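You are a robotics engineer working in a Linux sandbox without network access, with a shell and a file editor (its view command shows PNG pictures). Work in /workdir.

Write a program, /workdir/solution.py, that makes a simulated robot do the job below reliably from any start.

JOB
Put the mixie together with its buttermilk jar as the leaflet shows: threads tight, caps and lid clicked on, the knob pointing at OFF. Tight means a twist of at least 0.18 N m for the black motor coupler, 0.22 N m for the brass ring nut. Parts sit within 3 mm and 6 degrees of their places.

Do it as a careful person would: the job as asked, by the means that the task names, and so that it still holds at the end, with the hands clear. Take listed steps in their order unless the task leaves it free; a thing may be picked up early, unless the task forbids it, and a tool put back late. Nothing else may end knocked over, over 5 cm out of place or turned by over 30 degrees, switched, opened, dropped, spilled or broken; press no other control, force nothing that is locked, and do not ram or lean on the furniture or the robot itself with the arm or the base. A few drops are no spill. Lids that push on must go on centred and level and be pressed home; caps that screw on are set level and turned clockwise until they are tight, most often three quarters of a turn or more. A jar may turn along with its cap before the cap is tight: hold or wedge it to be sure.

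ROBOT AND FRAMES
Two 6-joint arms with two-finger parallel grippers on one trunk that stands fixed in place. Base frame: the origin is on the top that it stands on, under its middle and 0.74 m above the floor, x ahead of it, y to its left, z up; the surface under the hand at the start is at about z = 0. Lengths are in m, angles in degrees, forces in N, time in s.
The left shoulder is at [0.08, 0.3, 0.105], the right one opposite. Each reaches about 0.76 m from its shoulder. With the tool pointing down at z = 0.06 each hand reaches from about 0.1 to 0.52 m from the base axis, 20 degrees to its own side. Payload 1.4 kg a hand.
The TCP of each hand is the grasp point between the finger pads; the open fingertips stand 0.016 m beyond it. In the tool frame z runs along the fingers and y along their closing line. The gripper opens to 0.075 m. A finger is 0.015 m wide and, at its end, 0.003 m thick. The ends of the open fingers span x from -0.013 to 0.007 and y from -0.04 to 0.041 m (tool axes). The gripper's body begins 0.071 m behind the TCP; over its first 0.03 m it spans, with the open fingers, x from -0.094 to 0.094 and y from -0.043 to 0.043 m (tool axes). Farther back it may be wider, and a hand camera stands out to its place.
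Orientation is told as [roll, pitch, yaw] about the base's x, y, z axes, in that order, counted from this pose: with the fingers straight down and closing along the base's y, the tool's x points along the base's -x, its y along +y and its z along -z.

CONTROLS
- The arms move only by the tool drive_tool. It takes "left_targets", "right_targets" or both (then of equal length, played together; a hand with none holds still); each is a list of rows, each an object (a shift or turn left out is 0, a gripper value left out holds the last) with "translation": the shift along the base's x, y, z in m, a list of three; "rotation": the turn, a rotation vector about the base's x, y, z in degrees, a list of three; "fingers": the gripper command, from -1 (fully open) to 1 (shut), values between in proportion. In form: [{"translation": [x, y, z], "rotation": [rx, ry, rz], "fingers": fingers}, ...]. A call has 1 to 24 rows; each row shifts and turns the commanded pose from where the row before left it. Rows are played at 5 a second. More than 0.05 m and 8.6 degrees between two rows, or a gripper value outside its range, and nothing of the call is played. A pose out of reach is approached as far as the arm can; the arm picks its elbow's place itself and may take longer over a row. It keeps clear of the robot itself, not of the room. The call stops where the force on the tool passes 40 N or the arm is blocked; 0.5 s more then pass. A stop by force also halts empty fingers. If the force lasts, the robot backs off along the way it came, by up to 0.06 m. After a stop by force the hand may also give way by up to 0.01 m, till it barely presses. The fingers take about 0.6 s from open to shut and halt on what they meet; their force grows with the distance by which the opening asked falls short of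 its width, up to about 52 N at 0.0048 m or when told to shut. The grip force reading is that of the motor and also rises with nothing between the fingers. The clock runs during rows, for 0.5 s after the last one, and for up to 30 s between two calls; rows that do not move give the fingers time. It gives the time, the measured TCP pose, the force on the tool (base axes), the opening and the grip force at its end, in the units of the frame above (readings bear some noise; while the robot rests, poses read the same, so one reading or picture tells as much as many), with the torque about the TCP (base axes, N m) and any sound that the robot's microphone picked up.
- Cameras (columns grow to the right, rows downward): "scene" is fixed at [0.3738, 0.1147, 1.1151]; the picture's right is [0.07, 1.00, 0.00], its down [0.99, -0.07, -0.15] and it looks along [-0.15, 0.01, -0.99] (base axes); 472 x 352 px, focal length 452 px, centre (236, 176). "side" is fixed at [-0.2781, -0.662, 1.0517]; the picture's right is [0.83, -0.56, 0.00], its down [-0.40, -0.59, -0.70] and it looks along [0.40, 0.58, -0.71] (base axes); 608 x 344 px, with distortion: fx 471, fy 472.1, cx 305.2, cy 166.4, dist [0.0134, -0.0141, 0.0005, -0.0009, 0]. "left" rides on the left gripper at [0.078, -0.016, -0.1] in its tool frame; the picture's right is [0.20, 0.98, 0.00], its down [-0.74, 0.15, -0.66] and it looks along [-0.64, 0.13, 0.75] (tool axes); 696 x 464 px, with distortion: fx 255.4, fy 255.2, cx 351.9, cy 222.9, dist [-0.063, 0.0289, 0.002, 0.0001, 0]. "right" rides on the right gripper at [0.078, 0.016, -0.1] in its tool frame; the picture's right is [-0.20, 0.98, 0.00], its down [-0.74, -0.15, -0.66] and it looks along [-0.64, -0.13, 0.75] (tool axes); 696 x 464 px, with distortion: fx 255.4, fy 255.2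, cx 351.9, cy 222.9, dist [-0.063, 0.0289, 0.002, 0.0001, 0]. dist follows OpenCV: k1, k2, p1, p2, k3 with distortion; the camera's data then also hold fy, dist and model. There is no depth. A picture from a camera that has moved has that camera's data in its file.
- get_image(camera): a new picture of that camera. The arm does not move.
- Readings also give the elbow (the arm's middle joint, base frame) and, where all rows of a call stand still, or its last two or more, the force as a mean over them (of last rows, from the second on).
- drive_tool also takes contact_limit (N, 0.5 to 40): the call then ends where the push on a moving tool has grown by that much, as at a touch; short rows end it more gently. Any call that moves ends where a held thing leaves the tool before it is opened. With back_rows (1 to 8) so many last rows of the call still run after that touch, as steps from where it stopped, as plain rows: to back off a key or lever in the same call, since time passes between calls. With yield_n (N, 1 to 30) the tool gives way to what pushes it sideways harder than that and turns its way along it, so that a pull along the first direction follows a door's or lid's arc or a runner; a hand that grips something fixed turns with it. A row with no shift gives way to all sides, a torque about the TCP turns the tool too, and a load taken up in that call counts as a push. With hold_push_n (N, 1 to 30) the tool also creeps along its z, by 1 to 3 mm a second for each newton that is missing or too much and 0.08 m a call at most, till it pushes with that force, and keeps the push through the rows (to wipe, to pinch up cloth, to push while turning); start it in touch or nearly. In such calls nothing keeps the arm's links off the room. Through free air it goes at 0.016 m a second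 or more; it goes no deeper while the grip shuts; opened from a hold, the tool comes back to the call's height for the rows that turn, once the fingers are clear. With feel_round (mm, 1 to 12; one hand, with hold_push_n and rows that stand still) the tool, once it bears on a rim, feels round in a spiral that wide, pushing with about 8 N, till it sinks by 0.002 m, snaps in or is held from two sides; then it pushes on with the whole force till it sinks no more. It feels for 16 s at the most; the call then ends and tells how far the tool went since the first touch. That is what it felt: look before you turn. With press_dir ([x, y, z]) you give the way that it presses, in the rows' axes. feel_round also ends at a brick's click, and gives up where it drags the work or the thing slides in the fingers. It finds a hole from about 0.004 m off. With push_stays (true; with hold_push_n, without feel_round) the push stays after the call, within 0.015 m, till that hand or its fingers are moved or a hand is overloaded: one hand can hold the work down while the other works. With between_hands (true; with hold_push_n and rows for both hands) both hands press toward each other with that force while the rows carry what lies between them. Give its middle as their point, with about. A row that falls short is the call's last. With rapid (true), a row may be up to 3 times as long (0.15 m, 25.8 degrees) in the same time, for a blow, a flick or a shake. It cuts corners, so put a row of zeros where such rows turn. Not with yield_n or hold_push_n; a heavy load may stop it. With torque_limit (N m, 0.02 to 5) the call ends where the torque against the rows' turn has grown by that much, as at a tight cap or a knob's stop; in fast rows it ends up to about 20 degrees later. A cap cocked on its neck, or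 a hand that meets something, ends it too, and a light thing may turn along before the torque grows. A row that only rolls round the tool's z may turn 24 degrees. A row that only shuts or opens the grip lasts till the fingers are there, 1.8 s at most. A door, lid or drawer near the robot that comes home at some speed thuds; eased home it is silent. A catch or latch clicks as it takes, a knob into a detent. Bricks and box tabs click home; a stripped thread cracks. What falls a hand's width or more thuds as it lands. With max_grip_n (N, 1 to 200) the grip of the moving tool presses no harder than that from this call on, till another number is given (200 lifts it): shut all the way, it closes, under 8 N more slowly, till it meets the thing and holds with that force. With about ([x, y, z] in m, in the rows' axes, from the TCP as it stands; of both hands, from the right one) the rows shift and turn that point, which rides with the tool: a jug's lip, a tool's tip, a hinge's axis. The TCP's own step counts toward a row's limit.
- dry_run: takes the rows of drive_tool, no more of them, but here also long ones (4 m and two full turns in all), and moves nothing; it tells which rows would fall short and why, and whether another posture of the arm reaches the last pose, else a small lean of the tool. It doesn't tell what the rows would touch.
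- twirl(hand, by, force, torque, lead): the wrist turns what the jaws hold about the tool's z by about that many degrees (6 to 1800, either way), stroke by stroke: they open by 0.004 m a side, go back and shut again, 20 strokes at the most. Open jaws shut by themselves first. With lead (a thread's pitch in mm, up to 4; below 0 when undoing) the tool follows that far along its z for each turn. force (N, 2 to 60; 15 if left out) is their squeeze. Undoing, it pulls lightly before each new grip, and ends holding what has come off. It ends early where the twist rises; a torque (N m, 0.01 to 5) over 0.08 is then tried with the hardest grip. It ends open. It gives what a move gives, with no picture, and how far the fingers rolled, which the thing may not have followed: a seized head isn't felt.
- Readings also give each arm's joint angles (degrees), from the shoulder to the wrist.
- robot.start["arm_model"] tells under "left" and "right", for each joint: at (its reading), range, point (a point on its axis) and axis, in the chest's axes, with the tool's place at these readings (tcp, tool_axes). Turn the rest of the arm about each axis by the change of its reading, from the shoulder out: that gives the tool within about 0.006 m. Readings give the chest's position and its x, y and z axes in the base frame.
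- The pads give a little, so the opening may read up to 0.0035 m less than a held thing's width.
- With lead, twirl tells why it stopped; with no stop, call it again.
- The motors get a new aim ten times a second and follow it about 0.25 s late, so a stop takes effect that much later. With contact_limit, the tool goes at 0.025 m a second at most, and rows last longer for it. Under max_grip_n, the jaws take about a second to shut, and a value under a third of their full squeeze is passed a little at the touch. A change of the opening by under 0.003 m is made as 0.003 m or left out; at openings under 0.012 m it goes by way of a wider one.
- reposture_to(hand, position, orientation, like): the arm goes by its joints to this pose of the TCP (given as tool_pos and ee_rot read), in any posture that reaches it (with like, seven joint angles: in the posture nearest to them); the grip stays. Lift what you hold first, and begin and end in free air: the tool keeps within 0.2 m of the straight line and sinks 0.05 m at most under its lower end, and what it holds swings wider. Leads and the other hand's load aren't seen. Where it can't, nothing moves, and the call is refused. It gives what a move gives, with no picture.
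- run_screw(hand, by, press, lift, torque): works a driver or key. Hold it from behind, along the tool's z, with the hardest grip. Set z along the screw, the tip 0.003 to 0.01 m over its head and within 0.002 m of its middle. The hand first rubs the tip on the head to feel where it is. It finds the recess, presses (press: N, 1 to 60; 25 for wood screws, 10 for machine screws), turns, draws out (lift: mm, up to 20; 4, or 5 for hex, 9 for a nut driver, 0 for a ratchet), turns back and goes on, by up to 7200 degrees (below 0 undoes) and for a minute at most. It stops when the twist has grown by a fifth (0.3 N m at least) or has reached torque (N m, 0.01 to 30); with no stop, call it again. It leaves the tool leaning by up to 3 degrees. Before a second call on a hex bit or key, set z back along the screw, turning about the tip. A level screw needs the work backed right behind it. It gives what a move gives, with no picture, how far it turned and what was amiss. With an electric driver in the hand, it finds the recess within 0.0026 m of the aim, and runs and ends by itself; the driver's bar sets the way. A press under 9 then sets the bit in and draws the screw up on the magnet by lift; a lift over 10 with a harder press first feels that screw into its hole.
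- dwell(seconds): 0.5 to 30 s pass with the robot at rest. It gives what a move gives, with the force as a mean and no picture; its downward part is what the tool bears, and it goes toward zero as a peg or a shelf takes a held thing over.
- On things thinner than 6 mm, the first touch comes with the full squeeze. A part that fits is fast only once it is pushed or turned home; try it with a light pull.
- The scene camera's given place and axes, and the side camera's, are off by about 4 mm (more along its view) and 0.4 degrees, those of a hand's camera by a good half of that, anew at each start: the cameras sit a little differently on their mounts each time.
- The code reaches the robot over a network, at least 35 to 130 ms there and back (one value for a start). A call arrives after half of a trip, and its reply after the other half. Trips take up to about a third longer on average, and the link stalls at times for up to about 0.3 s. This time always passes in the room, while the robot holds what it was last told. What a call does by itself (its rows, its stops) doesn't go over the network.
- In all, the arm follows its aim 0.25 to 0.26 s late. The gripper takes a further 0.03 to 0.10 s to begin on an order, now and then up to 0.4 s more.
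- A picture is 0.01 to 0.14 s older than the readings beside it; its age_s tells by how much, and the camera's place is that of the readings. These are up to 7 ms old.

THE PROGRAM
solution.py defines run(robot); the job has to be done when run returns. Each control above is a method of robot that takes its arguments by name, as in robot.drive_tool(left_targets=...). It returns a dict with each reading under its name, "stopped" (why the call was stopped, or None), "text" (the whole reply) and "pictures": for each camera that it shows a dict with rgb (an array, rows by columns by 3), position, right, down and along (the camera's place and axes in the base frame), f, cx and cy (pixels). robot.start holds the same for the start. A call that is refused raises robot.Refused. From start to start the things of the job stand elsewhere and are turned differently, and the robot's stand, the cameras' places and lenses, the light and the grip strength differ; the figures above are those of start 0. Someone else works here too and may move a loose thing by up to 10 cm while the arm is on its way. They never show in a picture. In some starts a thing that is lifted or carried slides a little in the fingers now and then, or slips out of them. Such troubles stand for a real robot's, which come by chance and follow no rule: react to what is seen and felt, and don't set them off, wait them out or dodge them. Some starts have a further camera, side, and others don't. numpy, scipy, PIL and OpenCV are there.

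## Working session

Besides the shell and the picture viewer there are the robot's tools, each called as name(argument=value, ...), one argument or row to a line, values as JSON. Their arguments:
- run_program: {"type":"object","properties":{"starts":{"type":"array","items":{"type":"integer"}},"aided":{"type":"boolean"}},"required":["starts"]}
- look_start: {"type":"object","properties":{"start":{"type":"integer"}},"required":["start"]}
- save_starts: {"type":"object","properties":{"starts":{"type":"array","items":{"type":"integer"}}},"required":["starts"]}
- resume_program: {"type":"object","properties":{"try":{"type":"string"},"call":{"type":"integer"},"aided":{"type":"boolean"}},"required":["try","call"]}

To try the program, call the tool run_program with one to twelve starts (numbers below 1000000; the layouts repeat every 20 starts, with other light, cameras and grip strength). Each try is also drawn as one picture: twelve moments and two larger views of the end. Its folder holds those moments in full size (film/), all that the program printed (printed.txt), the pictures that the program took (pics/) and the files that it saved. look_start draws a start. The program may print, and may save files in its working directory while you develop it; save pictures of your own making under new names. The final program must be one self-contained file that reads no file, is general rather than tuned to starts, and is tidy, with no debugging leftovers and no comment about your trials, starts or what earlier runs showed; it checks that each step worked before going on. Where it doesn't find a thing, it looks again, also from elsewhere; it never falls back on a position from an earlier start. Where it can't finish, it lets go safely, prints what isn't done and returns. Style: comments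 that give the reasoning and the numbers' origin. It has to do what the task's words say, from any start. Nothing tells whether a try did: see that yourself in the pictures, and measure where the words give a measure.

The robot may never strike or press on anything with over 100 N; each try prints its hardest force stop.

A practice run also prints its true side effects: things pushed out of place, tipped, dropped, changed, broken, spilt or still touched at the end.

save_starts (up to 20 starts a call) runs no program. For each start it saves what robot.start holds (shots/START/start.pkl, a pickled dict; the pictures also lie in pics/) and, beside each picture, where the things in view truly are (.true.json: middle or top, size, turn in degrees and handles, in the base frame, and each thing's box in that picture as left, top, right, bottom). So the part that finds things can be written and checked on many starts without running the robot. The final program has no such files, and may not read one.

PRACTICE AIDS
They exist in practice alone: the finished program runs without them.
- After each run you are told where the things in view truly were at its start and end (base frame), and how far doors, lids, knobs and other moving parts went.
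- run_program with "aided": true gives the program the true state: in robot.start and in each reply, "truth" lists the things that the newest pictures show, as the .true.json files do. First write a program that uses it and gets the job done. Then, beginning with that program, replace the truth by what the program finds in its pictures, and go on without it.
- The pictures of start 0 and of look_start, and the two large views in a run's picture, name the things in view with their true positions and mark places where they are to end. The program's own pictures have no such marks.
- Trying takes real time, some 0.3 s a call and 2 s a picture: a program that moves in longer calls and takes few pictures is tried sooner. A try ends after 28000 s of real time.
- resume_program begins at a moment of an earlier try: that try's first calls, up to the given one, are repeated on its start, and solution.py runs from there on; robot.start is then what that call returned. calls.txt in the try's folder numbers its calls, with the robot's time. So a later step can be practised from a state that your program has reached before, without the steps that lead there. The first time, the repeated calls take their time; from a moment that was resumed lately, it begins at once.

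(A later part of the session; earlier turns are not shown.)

run_program(
  starts=[0,1,2,3,4,5,8,19],
  aided=true,
)

```text
start 0: the program ran to its end; ended at 1431 s after 831 calls; force stops 1, the hardest at 40 N; side effects: none; picture: runs/019_start0/film.png
truly, at the start (base frame, m): mixie motor middle [0.332, 0.091, 0.059], turned -88.0 degrees; grey drip shield middle [0.242, -0.065, 0.008], turned -90.0 degrees; jar spindle middle [0.242, -0.225, 0.042], turned -90.0 degrees; black jar foot middle [0.242, 0.464, 0.037], turned -90.0 degrees; red seal middle [0.224, 0.29, 0.015], turned -90.0 degrees; steel mixie jar middle [0.41, 0.432, 0.038], turned -90.0 degrees; orange spacer middle [0.314, 0.289, 0.016], turned -90.0 degrees; wavy whipper middle [0.332, -0.16, 0.01], turned -90.0 degrees; black motor coupler middle [0.242, -0.145, 0.014], turned -90.0 degrees; brass ring nut middle [0.332, -0.07, 0.01], turned -90.0 degrees; blue spindle cap middle [0.332, -0.25, 0.013], turned -90.0 degrees; white jar lid middle [0.442, -0.11, 0.018], turned -90.0 degrees; red lid stopper middle [0.447, -0.26, 0.015], turned -90.0 degrees; speed knob middle [0.409, 0.289, 0.013], turned -90.0 degrees; teal tray middle [0.334, 0.389, 0.011], turned -90.0 degrees; dark green tray middle [0.357, -0.17, 0.007], turned -90.0 degrees
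truly, at the end (base frame, m): mixie motor middle [0.332, 0.091, 0.059], turned -88.0 degrees; grey drip shield middle [0.362, 0.093, 0.104], turned -60.0 degrees; black jar foot middle [0.36, 0.09, 0.133], turned 152.0 degrees; red seal middle [0.36, 0.093, 0.145], turned -152.0 degrees; steel mixie jar middle [0.361, 0.071, 0.182], turned -90.0 degrees; orange spacer middle [0.361, 0.093, 0.169], turned -123.0 degrees; black motor coupler middle [0.362, 0.092, 0.117], turned -57.0 degrees; brass ring nut middle [0.361, 0.093, 0.157], turned -108.0 degrees; blue spindle cap middle [0.361, 0.093, 0.194], turned -60.0 degrees; white jar lid middle [0.361, 0.092, 0.224], turned -92.0 degrees; red lid stopper middle [0.361, 0.092, 0.24], turned -38.0 degrees; speed knob middle [0.249, 0.088, 0.051], turned -87.0 degrees; dishcloth middle [0.156, -0.497, 0.019], its own corners [[0.114, -0.474, 0.001], [0.111, -0.553, 0.007], [0.253, -0.544, 0.002], [0.3, -0.422, 0.001]], 27% lying open; teal tray middle [0.334, 0.389, 0.011], turned -90.0 degrees; dark green tray middle [0.357, -0.17, 0.007], turned -90.0 degrees
seal: the left arm was stopped: stopped in row 2 (left hand): the force on the tool passed its limit at 40 N (the readings are from after the stop); the commanded pose is now the measured one
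DONE
real 3293 cpu 241

start 1: the program ran to its end; ended at 1318 s after 760 calls; force stops 0; side effects: none; picture: runs/019_start1/film.png
truly, at the start (base frame, m): mixie motor middle [0.301, 0.121, 0.059], turned -87.0 degrees; grey drip shield middle [0.226, -0.063, 0.008], turned -91.0 degrees; jar spindle middle [0.224, -0.223, 0.042], turned -91.0 degrees; black jar foot middle [0.257, 0.502, 0.037], turned -95.0 degrees; red seal middle [0.224, 0.33, 0.015], turned -95.0 degrees; steel mixie jar middle [0.421, 0.455, 0.038], turned -95.0 degrees; orange spacer middle [0.313, 0.321, 0.016], turned -95.0 degrees; wavy whipper middle [0.315, -0.159, 0.01], turned -91.0 degrees; black motor coupler middle [0.225, -0.143, 0.014], turned -91.0 degrees; brass ring nut middle [0.316, -0.069, 0.01], turned -91.0 degrees; blue spindle cap middle [0.314, -0.249, 0.013], turned -91.0 degrees; white jar lid middle [0.426, -0.111, 0.018], turned -91.0 degrees; red lid stopper middle [0.428, -0.261, 0.015], turned -91.0 degrees; speed knob middle [0.408, 0.312, 0.013], turned -95.0 degrees; teal tray middle [0.342, 0.419, 0.011], turned -95.0 degrees; dark green tray middle [0.34, -0.17, 0.007], turned -91.0 degrees
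truly, at the end (base frame, m): mixie motor middle [0.301, 0.121, 0.059], turned -87.0 degrees; grey drip shield middle [0.331, 0.123, 0.104], turned -57.0 degrees; black jar foot middle [0.33, 0.121, 0.133], turned 153.0 degrees; red seal middle [0.33, 0.123, 0.146], turned -171.0 degrees; steel mixie jar middle [0.333, 0.103, 0.182], turned -85.0 degrees; orange spacer middle [0.331, 0.123, 0.169], turned -133.0 degrees; black motor coupler middle [0.331, 0.123, 0.117], turned -39.0 degrees; brass ring nut middle [0.331, 0.123, 0.157], turned -75.0 degrees; blue spindle cap middle [0.331, 0.123, 0.194], turned -59.0 degrees; white jar lid middle [0.332, 0.124, 0.224], turned -75.0 degrees; red lid stopper middle [0.332, 0.124, 0.24], turned -15.0 degrees; speed knob middle [0.218, 0.116, 0.051], turned -86.0 degrees; dishcloth middle [0.156, -0.497, 0.019], its own corners [[0.114, -0.474, 0.001], [0.111, -0.553, 0.007], [0.253, -0.544, 0.002], [0.3, -0.422, 0.001]], 27% lying open; teal tray middle [0.342, 0.419, 0.011], turned -95.0 degrees; dark green tray middle [0.34, -0.17, 0.007], turned -91.0 degrees
DONE
real 3035 cpu 223

start 2: the program ran to its end; ended at 1650 s after 972 calls; force stops 0; side effects: none; picture: runs/019_start2/film.png
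truly, at the start (base frame, m): mixie motor middle [0.311, 0.114, 0.059], turned -99.0 degrees; grey drip shield middle [0.238, -0.062, 0.008], turned -91.0 degrees; jar spindle middle [0.235, -0.222, 0.042], turned -91.0 degrees; black jar foot middle [0.232, 0.497, 0.037], turned -87.0 degrees; red seal middle [0.225, 0.321, 0.015], turned -87.0 degrees; steel mixie jar middle [0.401, 0.476, 0.038], turned -87.0 degrees; orange spacer middle [0.315, 0.326, 0.016], turned -87.0 degrees; wavy whipper middle [0.326, -0.158, 0.01], turned -91.0 degrees; black motor coupler middle [0.237, -0.142, 0.014], turned -91.0 degrees; brass ring nut middle [0.328, -0.069, 0.01], turned -91.0 degrees; blue spindle cap middle [0.325, -0.248, 0.013], turned -91.0 degrees; white jar lid middle [0.437, -0.111, 0.018], turned -91.0 degrees; red lid stopper middle [0.439, -0.261, 0.015], turned -91.0 degrees; speed knob middle [0.41, 0.332, 0.013], turned -87.0 degrees; dark green tray middle [0.351, -0.169, 0.007], turned -91.0 degrees; teal tray middle [0.329, 0.427, 0.011], turned -87.0 degrees
truly, at the end (base frame, m): mixie motor middle [0.311, 0.114, 0.059], turned -99.0 degrees; grey drip shield middle [0.34, 0.11, 0.104], turned -64.0 degrees; jar spindle middle [0.34, 0.109, 0.157], turned 171.0 degrees; black jar foot middle [0.338, 0.107, 0.133], turned 142.0 degrees; red seal middle [0.339, 0.109, 0.145], turned -158.0 degrees; steel mixie jar middle [0.338, 0.088, 0.182], turned -98.0 degrees; orange spacer middle [0.34, 0.109, 0.169], turned -129.0 degrees; wavy whipper middle [0.34, 0.109, 0.179], turned -56.0 degrees; black motor coupler middle [0.341, 0.109, 0.117], turned -52.0 degrees; brass ring nut middle [0.34, 0.109, 0.157], turned -80.0 degrees; blue spindle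 cap middle [0.34, 0.109, 0.194], turned -59.0 degrees; white jar lid middle [0.341, 0.109, 0.224], turned -91.0 degrees; red lid stopper middle [0.341, 0.109, 0.24], turned -35.0 degrees; speed knob middle [0.229, 0.127, 0.051], turned -98.0 degrees; dishcloth middle [0.156, -0.497, 0.019], its own corners [[0.114, -0.474, 0.001], [0.111, -0.553, 0.007], [0.253, -0.544, 0.002], [0.3, -0.422, 0.001]], 27% lying open; teal tray middle [0.329, 0.427, 0.011], turned -87.0 degrees
shield: the shield was moved
spacer: the spacer is not home
whipper: the whipper is not home
whipper: the whipper is not home
cap: the cap is not home
DONE
real 4132 cpu 227

start 3: the program ran to its end; ended at 1350 s after 785 calls; force stops 0; side effects: none; picture: runs/019_start3/film.png
truly, at the start (base frame, m): mixie motor middle [0.305, 0.099, 0.059], turned -90.0 degrees; grey drip shield middle [0.238, -0.063, 0.008], turned -93.0 degrees; jar spindle middle [0.23, -0.222, 0.042], turned -93.0 degrees; black jar foot middle [0.233, 0.467, 0.037], turned -91.0 degrees; red seal middle [0.213, 0.292, 0.015], turned -91.0 degrees; steel mixie jar middle [0.4, 0.433, 0.038], turned -91.0 degrees; orange spacer middle [0.303, 0.291, 0.016], turned -91.0 degrees; wavy whipper middle [0.323, -0.162, 0.01], turned -93.0 degrees; black motor coupler middle [0.234, -0.142, 0.014], turned -93.0 degrees; brass ring nut middle [0.327, -0.072, 0.01], turned -93.0 degrees; blue spindle cap middle [0.318, -0.252, 0.013], turned -93.0 degrees; white jar lid middle [0.435, -0.118, 0.018], turned -93.0 degrees; red lid stopper middle [0.433, -0.268, 0.015], turned -93.0 degrees; speed knob middle [0.398, 0.289, 0.013], turned -91.0 degrees; teal tray middle [0.324, 0.39, 0.011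], turned -91.0 degrees; dark green tray middle [0.347, -0.173, 0.007], turned -93.0 degrees
truly, at the end (base frame, m): mixie motor middle [0.305, 0.099, 0.059], turned -90.0 degrees; grey drip shield middle [0.334, 0.099, 0.104], turned -57.0 degrees; jar spindle middle [0.334, 0.099, 0.157], turned -55.0 degrees; black jar foot middle [0.333, 0.096, 0.133], turned 150.0 degrees; red seal middle [0.334, 0.098, 0.145], turned -170.0 degrees; steel mixie jar middle [0.334, 0.077, 0.182], turned -90.0 degrees; orange spacer middle [0.334, 0.099, 0.169], turned -123.0 degrees; wavy whipper middle [0.334, 0.099, 0.179], turned -61.0 degrees; black motor coupler middle [0.335, 0.099, 0.117], turned -54.0 degrees; brass ring nut middle [0.334, 0.098, 0.157], turned -97.0 degrees; blue spindle cap middle [0.334, 0.099, 0.194], turned -61.0 degrees; white jar lid middle [0.334, 0.098, 0.224], turned -96.0 degrees; red lid stopper middle [0.334, 0.098, 0.24], turned -43.0 degrees; speed knob middle [0.222, 0.099, 0.051], turned -90.0 degrees; dishcloth middle [0.156, -0.497, 0.019], its own corners [[0.114, -0.474, 0.001], [0.111, -0.553, 0.007], [0.253, -0.544, 0.002], [0.3, -0.422, 0.001]], 27% lying open; teal tray middle [0.324, 0.39, 0.011], turned -91.0 degrees
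DONE
real 3111 cpu 169

start 4: the program ran to its end; ended at 1483 s after 866 calls; force stops 0; side effects: none; picture: runs/019_start4/film.png
truly, at the start (base frame, m): mixie motor middle [0.282, 0.096, 0.059], turned -93.0 degrees; grey drip shield middle [0.242, -0.065, 0.008], turned -90.0 degrees; jar spindle middle [0.242, -0.225, 0.042], turned -90.0 degrees; black jar foot middle [0.218, 0.475, 0.037], turned -82.0 degrees; red seal middle [0.224, 0.299, 0.015], turned -82.0 degrees; steel mixie jar middle [0.388, 0.467, 0.038], turned -82.0 degrees; orange spacer middle [0.313, 0.311, 0.016], turned -82.0 degrees; wavy whipper middle [0.332, -0.16, 0.01], turned -90.0 degrees; black motor coupler middle [0.242, -0.145, 0.014], turned -90.0 degrees; brass ring nut middle [0.332, -0.07, 0.01], turned -90.0 degrees; blue spindle cap middle [0.332, -0.25, 0.013], turned -90.0 degrees; white jar lid middle [0.442, -0.11, 0.018], turned -90.0 degrees; red lid stopper middle [0.447, -0.26, 0.015], turned -90.0 degrees; speed knob middle [0.407, 0.324, 0.013], turned -82.0 degrees; dark green tray middle [0.357, -0.17, 0.007], turned -90.0 degrees; teal tray middle [0.32, 0.413, 0.011], turned -82.0 degrees
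truly, at the end (base frame, m): mixie motor middle [0.282, 0.096, 0.059], turned -93.0 degrees; grey drip shield middle [0.312, 0.095, 0.104], turned -62.0 degrees; jar spindle middle [0.312, 0.095, 0.157], turned -64.0 degrees; black jar foot middle [0.31, 0.093, 0.133], turned 147.0 degrees; red seal middle [0.311, 0.095, 0.145], turned -152.0 degrees; steel mixie jar middle [0.308, 0.074, 0.182], turned -97.0 degrees; orange spacer middle [0.312, 0.095, 0.169], turned -120.0 degrees; wavy whipper middle [0.312, 0.095, 0.179], turned -64.0 degrees; black motor coupler middle [0.312, 0.095, 0.117], turned -56.0 degrees; brass ring nut middle [0.312, 0.095, 0.157], turned -98.0 degrees; blue spindle cap middle [0.312, 0.095, 0.194], turned -66.0 degrees; white jar lid middle [0.311, 0.095, 0.224], turned -96.0 degrees; red lid stopper middle [0.311, 0.095, 0.24], turned -43.0 degrees; speed knob middle [0.2, 0.101, 0.051], turned -93.0 degrees; dishcloth middle [0.156, -0.497, 0.019], its own corners [[0.114, -0.474, 0.001], [0.111, -0.553, 0.007], [0.253, -0.544, 0.002], [0.3, -0.422, 0.001]], 27% lying open; teal tray middle [0.319, 0.413, 0.011], turned -82.0 degrees
jar: the jar is not home
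spacer: the spacer is not where it was
whipper: the whipper is not home
stopper: the stopper is not home
DONE
real 3431 cpu 190

start 5: the program ran to its end; ended at 627 s after 356 calls; force stops 0; side effects: dish cloth was pushed out of place; picture: runs/019_start5/film.png
truly, at the start (base frame, m): mixie motor middle [0.27, 0.007, 0.059], turned -95.0 degrees; grey drip shield middle [0.236, -0.159, 0.008], turned -92.0 degrees; jar spindle middle [0.231, -0.319, 0.042], turned -92.0 degrees; black jar foot middle [0.24, 0.357, 0.037], turned -92.0 degrees; red seal middle [0.217, 0.183, 0.015], turned -92.0 degrees; steel mixie jar middle [0.406, 0.321, 0.038], turned -92.0 degrees; orange spacer middle [0.307, 0.18, 0.016], turned -92.0 degrees; wavy whipper middle [0.323, -0.257, 0.01], turned -92.0 degrees; black motor coupler middle [0.234, -0.239, 0.014], turned -92.0 degrees; brass ring nut middle [0.326, -0.167, 0.01], turned -92.0 degrees; blue spindle cap middle [0.32, -0.347, 0.013], turned -92.0 degrees; white jar lid middle [0.435, -0.21, 0.018], turned -92.0 degrees; red lid stopper middle [0.435, -0.36, 0.015], turned -92.0 degrees; speed knob middle [0.402, 0.178, 0.013], turned -92.0 degrees; dark green tray middle [0.348, -0.268, 0.007], turned -92.0 degrees; teal tray middle [0.33, 0.28, 0.011], turned -92.0 degrees
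truly, at the end (base frame, m): mixie motor middle [0.424, -0.296, 0.059], turned -168.0 degrees; grey drip shield middle [0.431, -0.325, 0.104], turned -132.0 degrees; jar spindle middle [0.148, -0.536, 0.042], turned -113.0 degrees; black jar foot middle [0.24, 0.357, 0.037], turned -92.0 degrees; red seal middle [0.217, 0.183, 0.015], turned -92.0 degrees; steel mixie jar middle [0.406, 0.321, 0.038], turned -92.0 degrees; orange spacer middle [0.307, 0.18, 0.016], turned -92.0 degrees; wavy whipper middle [0.257, -0.511, 0.01], turned -113.0 degrees; black motor coupler middle [0.43, -0.325, 0.121], turned 179.0 degrees; brass ring nut middle [0.292, -0.428, 0.01], turned -113.0 degrees; blue spindle cap middle [0.222, -0.593, 0.013], turned -113.0 degrees; white jar lid middle [0.378, -0.507, 0.018], turned -113.0 degrees; red lid stopper middle [0.324, -0.648, 0.015], turned -113.0 degrees; speed knob middle [0.402, 0.178, 0.013], turned -92.0 degrees; dark green tray middle [0.275, -0.532, 0.007], turned -113.0 degrees; dishcloth middle [0.093, -0.683, 0.016], its own corners [[0.049, -0.648, 0.001], [0.05, -0.724, 0.001], [0.219, -0.725, 0.002], [0.188, -0.676, 0.001]], 24% lying open
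coupler: a pose is out of the right arm's reach
coupler: the right arm was stopped: stopped in row 20 (right hand): the held thing left the tool; the commanded pose is now the measured one
coupler: the coupler is not where it was
coupler: the coupler is nowhere to be seen
coupler: the coupler is nowhere to be seen
coupler: the coupler is nowhere to be seen
coupler: the coupler is nowhere to be seen
coupler: the coupler is nowhere to be seen
GAVE UP the coupler is nowhere to be seen
real 987 cpu 77

start 8: the program ran to its end; ended at 482 s after 268 calls; force stops 0; side effects: none; picture: runs/019_start8/film.png
truly, at the start (base frame, m): mixie motor middle [0.287, 0.0, 0.059], turned -89.0 degrees; grey drip shield middle [0.226, -0.17, 0.008], turned -87.0 degrees; jar spindle middle [0.235, -0.329, 0.042], turned -87.0 degrees; black jar foot middle [0.212, 0.348, 0.037], turned -81.0 degrees; red seal middle [0.221, 0.172, 0.015], turned -81.0 degrees; steel mixie jar middle [0.383, 0.342, 0.038], turned -81.0 degrees; orange spacer middle [0.31, 0.185, 0.016], turned -81.0 degrees; wavy whipper middle [0.321, -0.26, 0.01], turned -87.0 degrees; black motor coupler middle [0.23, -0.25, 0.014], turned -87.0 degrees; brass ring nut middle [0.316, -0.17, 0.01], turned -87.0 degrees; blue spindle cap middle [0.326, -0.35, 0.013], turned -87.0 degrees; white jar lid middle [0.428, -0.204, 0.018], turned -87.0 degrees; red lid stopper middle [0.441, -0.353, 0.015], turned -87.0 degrees; speed knob middle [0.404, 0.2, 0.013], turned -81.0 degrees; dark green tray middle [0.346, -0.268, 0.007], turned -87.0 degrees; teal tray middle [0.315, 0.287, 0.011], turned -81.0 degrees
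truly, at the end (base frame, m): mixie motor middle [0.385, -0.208, 0.059], turned -99.0 degrees; grey drip shield middle [0.415, -0.213, 0.104], turned -84.0 degrees; jar spindle middle [0.217, -0.472, 0.042], turned -104.0 degrees; black jar foot middle [0.212, 0.348, 0.037], turned -81.0 degrees; red seal middle [0.221, 0.172, 0.015], turned -81.0 degrees; steel mixie jar middle [0.383, 0.342, 0.038], turned -81.0 degrees; orange spacer middle [0.31, 0.185, 0.016], turned -81.0 degrees; wavy whipper middle [0.32, -0.428, 0.01], turned -103.0 degrees; black motor coupler middle [0.415, -0.212, 0.12], turned -153.0 degrees; brass ring nut middle [0.34, -0.34, 0.01], turned -103.0 degrees; blue spindle cap middle [0.3, -0.516, 0.013], turned -103.0 degrees; white jar lid middle [0.438, -0.404, 0.018], turned -103.0 degrees; red lid stopper middle [0.409, -0.552, 0.015], turned -103.0 degrees; speed knob middle [0.404, 0.2, 0.013], turned -81.0 degrees; dark green tray middle [0.342, -0.445, 0.007], turned -103.0 degrees; teal tray middle [0.315, 0.287, 0.011], turned -81.0 degrees
coupler: the coupler was moved
coupler: a pose is out of the right arm's reach
coupler: a pose is out of the right arm's reach
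coupler: a pose is out of the right arm's reach
coupler: a pose is out of the right arm's reach
coupler: a pose is out of the right arm's reach
coupler: a pose is out of the right arm's reach
coupler: a pose is out of the right arm's reach
GAVE UP a pose is out of the right arm's reach
the right arm was stopped: stopped in row 16 (right hand): the held thing left the tool; the commanded pose is now the measured one
real 1051 cpu 66

start 19: the program ran to its end; ended at 1459 s after 822 calls; force stops 0; side effects: none; picture: runs/019_start19/film.png
truly, at the start (base frame, m): mixie motor middle [0.333, 0.108, 0.059], turned -80.0 degrees; grey drip shield middle [0.242, -0.065, 0.008], turned -90.0 degrees; jar spindle middle [0.242, -0.225, 0.042], turned -90.0 degrees; black jar foot middle [0.243, 0.494, 0.037], turned -94.0 degrees; red seal middle [0.212, 0.321, 0.015], turned -94.0 degrees; steel mixie jar middle [0.407, 0.451, 0.038], turned -94.0 degrees; orange spacer middle [0.302, 0.314, 0.016], turned -94.0 degrees; wavy whipper middle [0.332, -0.16, 0.01], turned -90.0 degrees; black motor coupler middle [0.242, -0.145, 0.014], turned -90.0 degrees; brass ring nut middle [0.332, -0.07, 0.01], turned -90.0 degrees; blue spindle cap middle [0.332, -0.25, 0.013], turned -90.0 degrees; white jar lid middle [0.442, -0.11, 0.018], turned -90.0 degrees; red lid stopper middle [0.447, -0.26, 0.015], turned -90.0 degrees; speed knob middle [0.397, 0.307, 0.013], turned -94.0 degrees; teal tray middle [0.329, 0.412, 0.011], turned -94.0 degrees; dark green tray middle [0.357, -0.17, 0.007], turned -90.0 degrees
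truly, at the end (base frame, m): mixie motor middle [0.391, 0.112, 0.059], turned -79.0 degrees; grey drip shield middle [0.421, 0.118, 0.104], turned -51.0 degrees; jar spindle middle [0.42, 0.118, 0.157], turned 101.0 degrees; black jar foot middle [0.419, 0.116, 0.133], turned 161.0 degrees; red seal middle [0.419, 0.118, 0.145], turned -163.0 degrees; steel mixie jar middle [0.425, 0.097, 0.182], turned -79.0 degrees; orange spacer middle [0.42, 0.118, 0.169], turned -125.0 degrees; wavy whipper middle [0.42, 0.118, 0.179], turned -51.0 degrees; black motor coupler middle [0.42, 0.118, 0.117], turned -30.0 degrees; brass ring nut middle [0.42, 0.118, 0.157], turned -70.0 degrees; blue spindle cap middle [0.42, 0.118, 0.194], turned -53.0 degrees; white jar lid middle [0.421, 0.118, 0.224], turned -72.0 degrees; red lid stopper middle [0.421, 0.118, 0.24], turned -27.0 degrees; speed knob middle [0.309, 0.096, 0.051], turned -79.0 degrees; dishcloth middle [0.156, -0.497, 0.019], its own corners [[0.114, -0.474, 0.001], [0.111, -0.553, 0.007], [0.253, -0.544, 0.002], [0.3, -0.422, 0.001]], 27% lying open; teal tray middle [0.329, 0.412, 0.011], turned -94.0 degrees
nut: the left arm was stopped: stopped in row 1 (left hand): the held thing left the tool; the commanded pose is now the measured one
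DONE
real 3275 cpu 240
```

```bash
cd /workdir && wc -l src/*.py && cat src/p7_job.py
```

```text
  240 src/p1_geom.py
   96 src/p2_parts.py
  242 src/p3_belief.py
  120 src/p3b_find.py
  211 src/p4_arm.py
  318 src/p5_bench.py
  224 src/p6_handling.py
  279 src/p7_job.py
 1730 total


# ---------------------------------------------------------------- putting it together

TIGHT = 0.36  # N m beyond the friction; the task asks for 0.18 and 0.22, and readings scatter by 0.05
TRIES = 8


class Job(Handling):
    # ---- where a part goes

    def seat(self, name):
        """The part's final place, plumb under the mouth of its guide."""
        step = STEPS[name]
        return self.parts[step.base].pose()(step.seat + step.entry * Z) - step.entry * Z

    def seated(self, arm, name, grip, off=0):
        """The tool's pose with the part home, heading `off` degrees beside the arm as far as symmetry allows."""
        repeat, motor, p = STEPS[name].repeat, self.parts['motor'].pose(), self.seat(name)
        spin = wrap(arm.bearing(p) + off - tool_yaw(motor @ grip))
        if repeat:
            spin = repeat * round(spin / repeat)
        return Pose(motor.R @ turn(Z, spin), p) @ grip

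    def goal(self, arm, rise=0.0, off=0):
        return self.seated(arm, arm.held.name, arm.held.local.inv(), off).shifted(rise * Z)

    def miss(self, name):
        return self.parts[name].pose().p - self.seat(name)

    def on_guide(self, name):
        miss, step = self.miss(name), STEPS[name]
        return np.hypot(*miss[:2]) < 3 * MM and -4 * MM < miss[2] < max(step.entry - 2.5 * MM, step.rest + MM)

    def is_home(self, name):
        """Within about two thirds of what the task allows, which leaves room for the cameras' error."""
        miss, step = self.miss(name), STEPS[name]
        R = self.parts['motor'].pose().R.T @ self.parts[name].pose().R
        twist = (heading(R[:, 0]) + step.repeat / 2) % step.repeat - step.repeat / 2 if step.repeat else 0
        dbg('HOME?', name, miss * 1e3, round(angle_between(R[:, 2], Z), 1), round(twist, 1))
        return np.hypot(*miss[:2]) < 2.3 * MM and abs(miss[2]) < 2 * MM and max(angle_between(R[:, 2], Z), abs(twist)) < 4

    # ---- fetching

    def best_grip(self, name, pose, push):
        """Cost, arm and grip of the easiest way to bring the part from `pose` to its seat."""
        step, options = STEPS[name], []
        for arm in self.arms:
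            def goals(grip):
                home = self.seated(arm, name, grip)
                swung = [self.seated(arm, name, grip, off) for off in (-24, 24) if step.fit == 'thread']
                return [home, home.shifted((step.entry + 4 * MM) * Z)] + swung

            cost, grip = self.plan(arm, name, pose, goals, step.leans, name == 'knob', push)
            options.append((cost + 20 * apart(arm.points[0], self.seat(name)), arm, grip))
        return min(options, key=lambda option: option[0])

    def relay(self, name):
        """One hand brings a part to a place from which the other can mount it."""
        pose, options = self.parts[name].pose(), []
        for spot in self.free_spots(name):
            onward = self.best_grip(name, Pose(self.parts['motor'].pose().R, spot), 0)[0]
            for arm in self.arms if onward < np.inf else ():
                cost, grip = self.plan(arm, name, pose, lambda g: [self.standing(arm, name, spot, g)], (8, 36), True)
                options.append((cost + onward, arm, grip, spot))
        _, arm, grip, spot = min(options, key=lambda option: option[0], default=[None] * 4)
        if grip is None:
            raise Failed(f'no hand can bring the {name} to its place')
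        self.take(arm, name, grip)
        self.lift(arm)
        self.set_down(arm, [spot])

    def fetch(self, name):
        step = STEPS[name]
        push = step.push if self.on_guide(name) else 0.6 * step.push
        for _ in range(2):
            _, arm, grip = self.best_grip(name, self.parts[name].pose(), push)
            if grip is not None:
                self.take(arm, name, grip)
                return arm
            self.relay(name)
        raise Failed(f'no hand can bring the {name} to its place')

    def holds_well(self, arm):
        """Whether the part still sits in the fingers so that it can be mounted."""
        step, grip = STEPS[arm.held.name], arm.held.local.inv()
        lean = np.degrees(np.arctan2(-grip.R[2, 0], -grip.R[2, 2]))
        least = step.leans[0] - (3 if step.fit == 'thread' else 8)
        return least < lean < step.leans[1] + 3 and arm.reach(self.goal(arm, step.entry)) is not None

    # ---- fitting

    def stand_by(self, arm):
        """The other hand watches the work from the side."""
        name, other = arm.held.name, self.other(arm)
        step = STEPS[name]
        target = self.seat(name) + max(step.entry, step.depth) * Z
        sweep = [(0, 0), (step.clear + 0.03, 0)] + [(0, -56), (0, 56)] * (step.fit == 'thread')
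        postures = [arm.lean_to(self.goal(arm, rise, off)) for rise, off in sweep]
        in_jar = name == 'nut' or step.base == 'spindle'
        eye = target + turn(Z, arm.bearing(target) - 90 * arm.sign) @ ([0.11, 0, 0.17] if in_jar else [0.17, 0, 0.1])
        self.travel(other, self.viewpoint(other, target, eye, postures), FULL_GAP)

    def present(self, arm):
        """Bring the held part right over its guide."""
        part, both = arm.held, [arm, self.other(arm)]
        name, step = part.name, STEPS[part.name]
        self.make_way(arm, self.goal(arm))
        self.travel(arm, arm.lean_to(self.goal(arm, step.clear + 0.025)))
        self.watch([arm], name, SLIP)
        if not self.holds_well(arm):
            raise Failed(f'the {name} has slid in the fingers')
        self.stand_by(arm)
        self.watch(both, name, SLIP)
        self.hoist(arm, self.goal(arm), ladder(step.clear + 0.025, step.entry + 0.008))
        self.watch(both, name, SLIP)
        for _ in range(4):
            self.settle(arm, self.goal(arm, step.entry + 4 * MM), 0.5 * MM, part.local.p)
            self.watch(both, name, SLIP)
            dbg('miss', self.miss(name) * 1e3)
            if np.hypot(*self.miss(name)[:2]) < 0.6 * MM:
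                break

    def bear(self, arm, rises, forces, **options):
        """Go through these heights over the seat while the held part exerts these forces."""
        off = wrap(tool_yaw(arm.pose()) - arm.bearing(self.seat(arm.held.name)))
        goal = self.goal(arm, 0, off)
        return self.drive(arm, [arm.aim(goal.shifted(rise * Z), force, arm.held.local.p)
                                for rise, force in zip(rises, forces)], **options)

    def lower(self, arm, push):
        """Feel the part down its guide: where it sticks, rock it and push harder. Tells the last push."""
        name, step = arm.held.name, STEPS[arm.held.name]
        floor = {'thread': step.rest, 'snap': -20 * MM}.get(step.fit, 0.8 * MM)
        most = np.clip(arm.strength(arm.q), 4, step.push)
        push, stuck = min(push, most), 0
        for _ in range(30):
            rise = self.miss(name)[2]
            lead = min(8 * MM, max(rise - step.rest, 0) + 4 * MM)
            self.bear(arm, np.linspace(rise, rise - lead, 4)[1:], [-push * Z] * 3)
            now = self.miss(name)[2]
            dbg('lower', self.miss(name) * 1e3, round(push), round(arm.force[2]))
            # The arm and its pads give, unread, by about 0.2 mm for each N.
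            if now < floor - 0.2 * MM * push or step.fit == 'snap' and self.clicked:
                break
            if now > rise - 2.5 * MM:
                stuck += 1
                # A hard push is only for a part that has found its guide.
                if stuck > 2 and push >= (most if now < step.entry - 1.5 * MM else 4):
                    break
                if stuck <= 2:
                    star = ring_of(1.5 * stuck, -4, 6)[[0, 3, 1, 4, 2, 5]]
                    self.bear(arm, [now] * 7, [*star, -4 * Z], step=25 * MM)
                push = min(most, push + 4 * (self.miss(name)[2] > now - 2.5 * MM))
        self.bear(arm, self.miss(name)[2] + np.array([0.1, 0.2]) * MM * push, [-push / 2 * Z, 0 * Z])
        return push

    def insert(self, arm):
        """Lower the part until the cameras, too, show it as far down as it goes in the hand."""
        name, step, push = arm.held.name, STEPS[arm.held.name], 0
        for _ in range(3):
            push = self.lower(arm, push) + 6
            # The parts below have some play, and the motor may give way.
            for below in {step.base, 'motor'}:
                self.parts[below].loosen(spread([0.3, 0.3, 0.05], [0.05, 0.05, 0.3]))
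            self.look([arm, self.other(arm)], name, SLIP)
            if not self.on_guide(name):
                raise Failed(f'the {name} does not enter its place')
            if step.fit != 'tight' or self.miss(name)[2] < 1.2 * MM:
                break

    def screw(self, arm):
        """Turn the part down its thread, stroke by stroke, till it is tight."""
        part, both = arm.held, [arm, self.other(arm)]
        name, step = part.name, STEPS[part.name]
        half = next((half for half in range(56, 16, -8)
                     if all(arm.reach(self.goal(arm, 5 * MM, off)) is not None for off in (half, -half))), 16)
        first, last = arm.bearing(self.seat(name)) + np.array([half, -half])
        lean = angle_between(arm.pose().R[:, 2], -Z)

        def sweep(end, by=8):
            base = Pose(None, self.seat(name) + self.miss(name)[2] * Z)
            return [base @ grips(name, yaw, lean)[0] for yaw in ladder(tool_yaw(arm.pose()), end, by)]

        arm.held = None
        part.attach(self.parts[step.base])
        drag = [0.1]  # N m that a free stroke shows, from the thread's and the wrist's friction
        for _ in range(2600 // (2 * half)):  # the threads take 3 and 4 turns
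            # With this light squeeze the pads slip before the thread can take harm.
            reply = self.drive(arm, [arm.aim(pose, -3 * Z) for pose in sweep(last)], still=0, torque_limit=0.25)
            dbg('stroke', round(tool_yaw(arm.pose()) - last), arm.torque * 10, bool(reply['stopped']))
            if reply['stopped'] or arm.torque[2] > np.median(drag) + 0.17:
                for pose in sweep(last - 6, 2):
                    self.drive(arm, [arm.aim(pose, -2 * Z)], still=0, max_grip_n=48)
                    dbg('tighten', arm.torque * 10, round(tool_yaw(arm.pose()) - tool_yaw(pose), 1))
                    if arm.torque[2] > np.median(drag) + TIGHT:
                        return True
            else:
                drag.append(arm.torque[2])
            self.slide(arm, [arm.pose()], gap=step.width + 5 * MM)
            self.slide(arm, sweep(first))
            part.loosen(spread([0.1, 0.1, 0.7], 0.3))
            self.look(both, name)
            self.drive(arm, [], gap=0, max_grip_n=step.squeeze)
        return False

    def mount(self, name):
        """One try at a step, from wherever the part now is."""
        step, part = STEPS[name], self.parts[name]
        checkpoint(self, name)
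        arm = part.parent if part.parent in self.arms else self.fetch(name)
        if not self.on_guide(name):
            self.clicked = False
            self.lift(arm)
            self.present(arm)
        else:
            self.stand_by(arm)
        checkpoint(self, name + ' over')
        self.insert(arm)
        checkpoint(self, name + ' down')
        fast = self.screw(arm) if step.fit == 'thread' else self.clicked or step.fit != 'snap'
        self.release(arm, name, self.parts[step.base])
        self.watch([arm, self.other(arm)], name, NUDGE)
        if not (self.is_home(name) and fast):
            raise Failed(f'the {name} is not home')

    # ---- the whole job

    def recover(self):
        """Get the hands free after a try that went wrong; a part that is badly held is set down."""
        for arm in self.arms:
            arm.trim = np.zeros(6)
            self.slide(arm, [arm.pose()])
            if self.clearance(arm, arm.q, self.posts(), []) < ROOM / 2:
                self.rise(arm, 0.02)
        for arm in self.arms:
            if arm.held and not self.holds_well(arm):
                self.put_back(arm)

    def put_back(self, arm):
        home = self.homes[arm.held.name]
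        self.set_down(arm, sorted(self.free_spots(arm.held.name), key=lambda spot: apart(spot, home)))

    def complete(self, name):
        trouble = None
        for _ in range(TRIES):
            try:
                if trouble:
                    self.recover()
                if isinstance(trouble, Missing) and self.parts[trouble.name].parent not in self.arms:
                    self.find(trouble.name)
                self.mount(name)
                return
            except Failed as error:
                print(f'{name}: {error}')
                trouble = error
        raise trouble

    def retire(self):
        """Let go of everything and take the hands away."""
        for arm in sorted(self.arms, key=lambda arm: bool(arm.held)):
            for move in (self.recover, lambda: arm.held and self.put_back(arm), lambda: self.park(arm)):
                try:
                    move()
                except Failed as error:
                    print(error)


def run(robot):
    job, to_do = Job(robot), list(STEPS)
    try:
        job.survey()
        while to_do:
            job.complete(to_do[0])
            to_do.pop(0)
        print('The mixie is put together.')
    except (Failed, robot.Refused) as error:
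        print(f'Not done: {", ".join(to_do)} ({error}).')
    job.retire()
```

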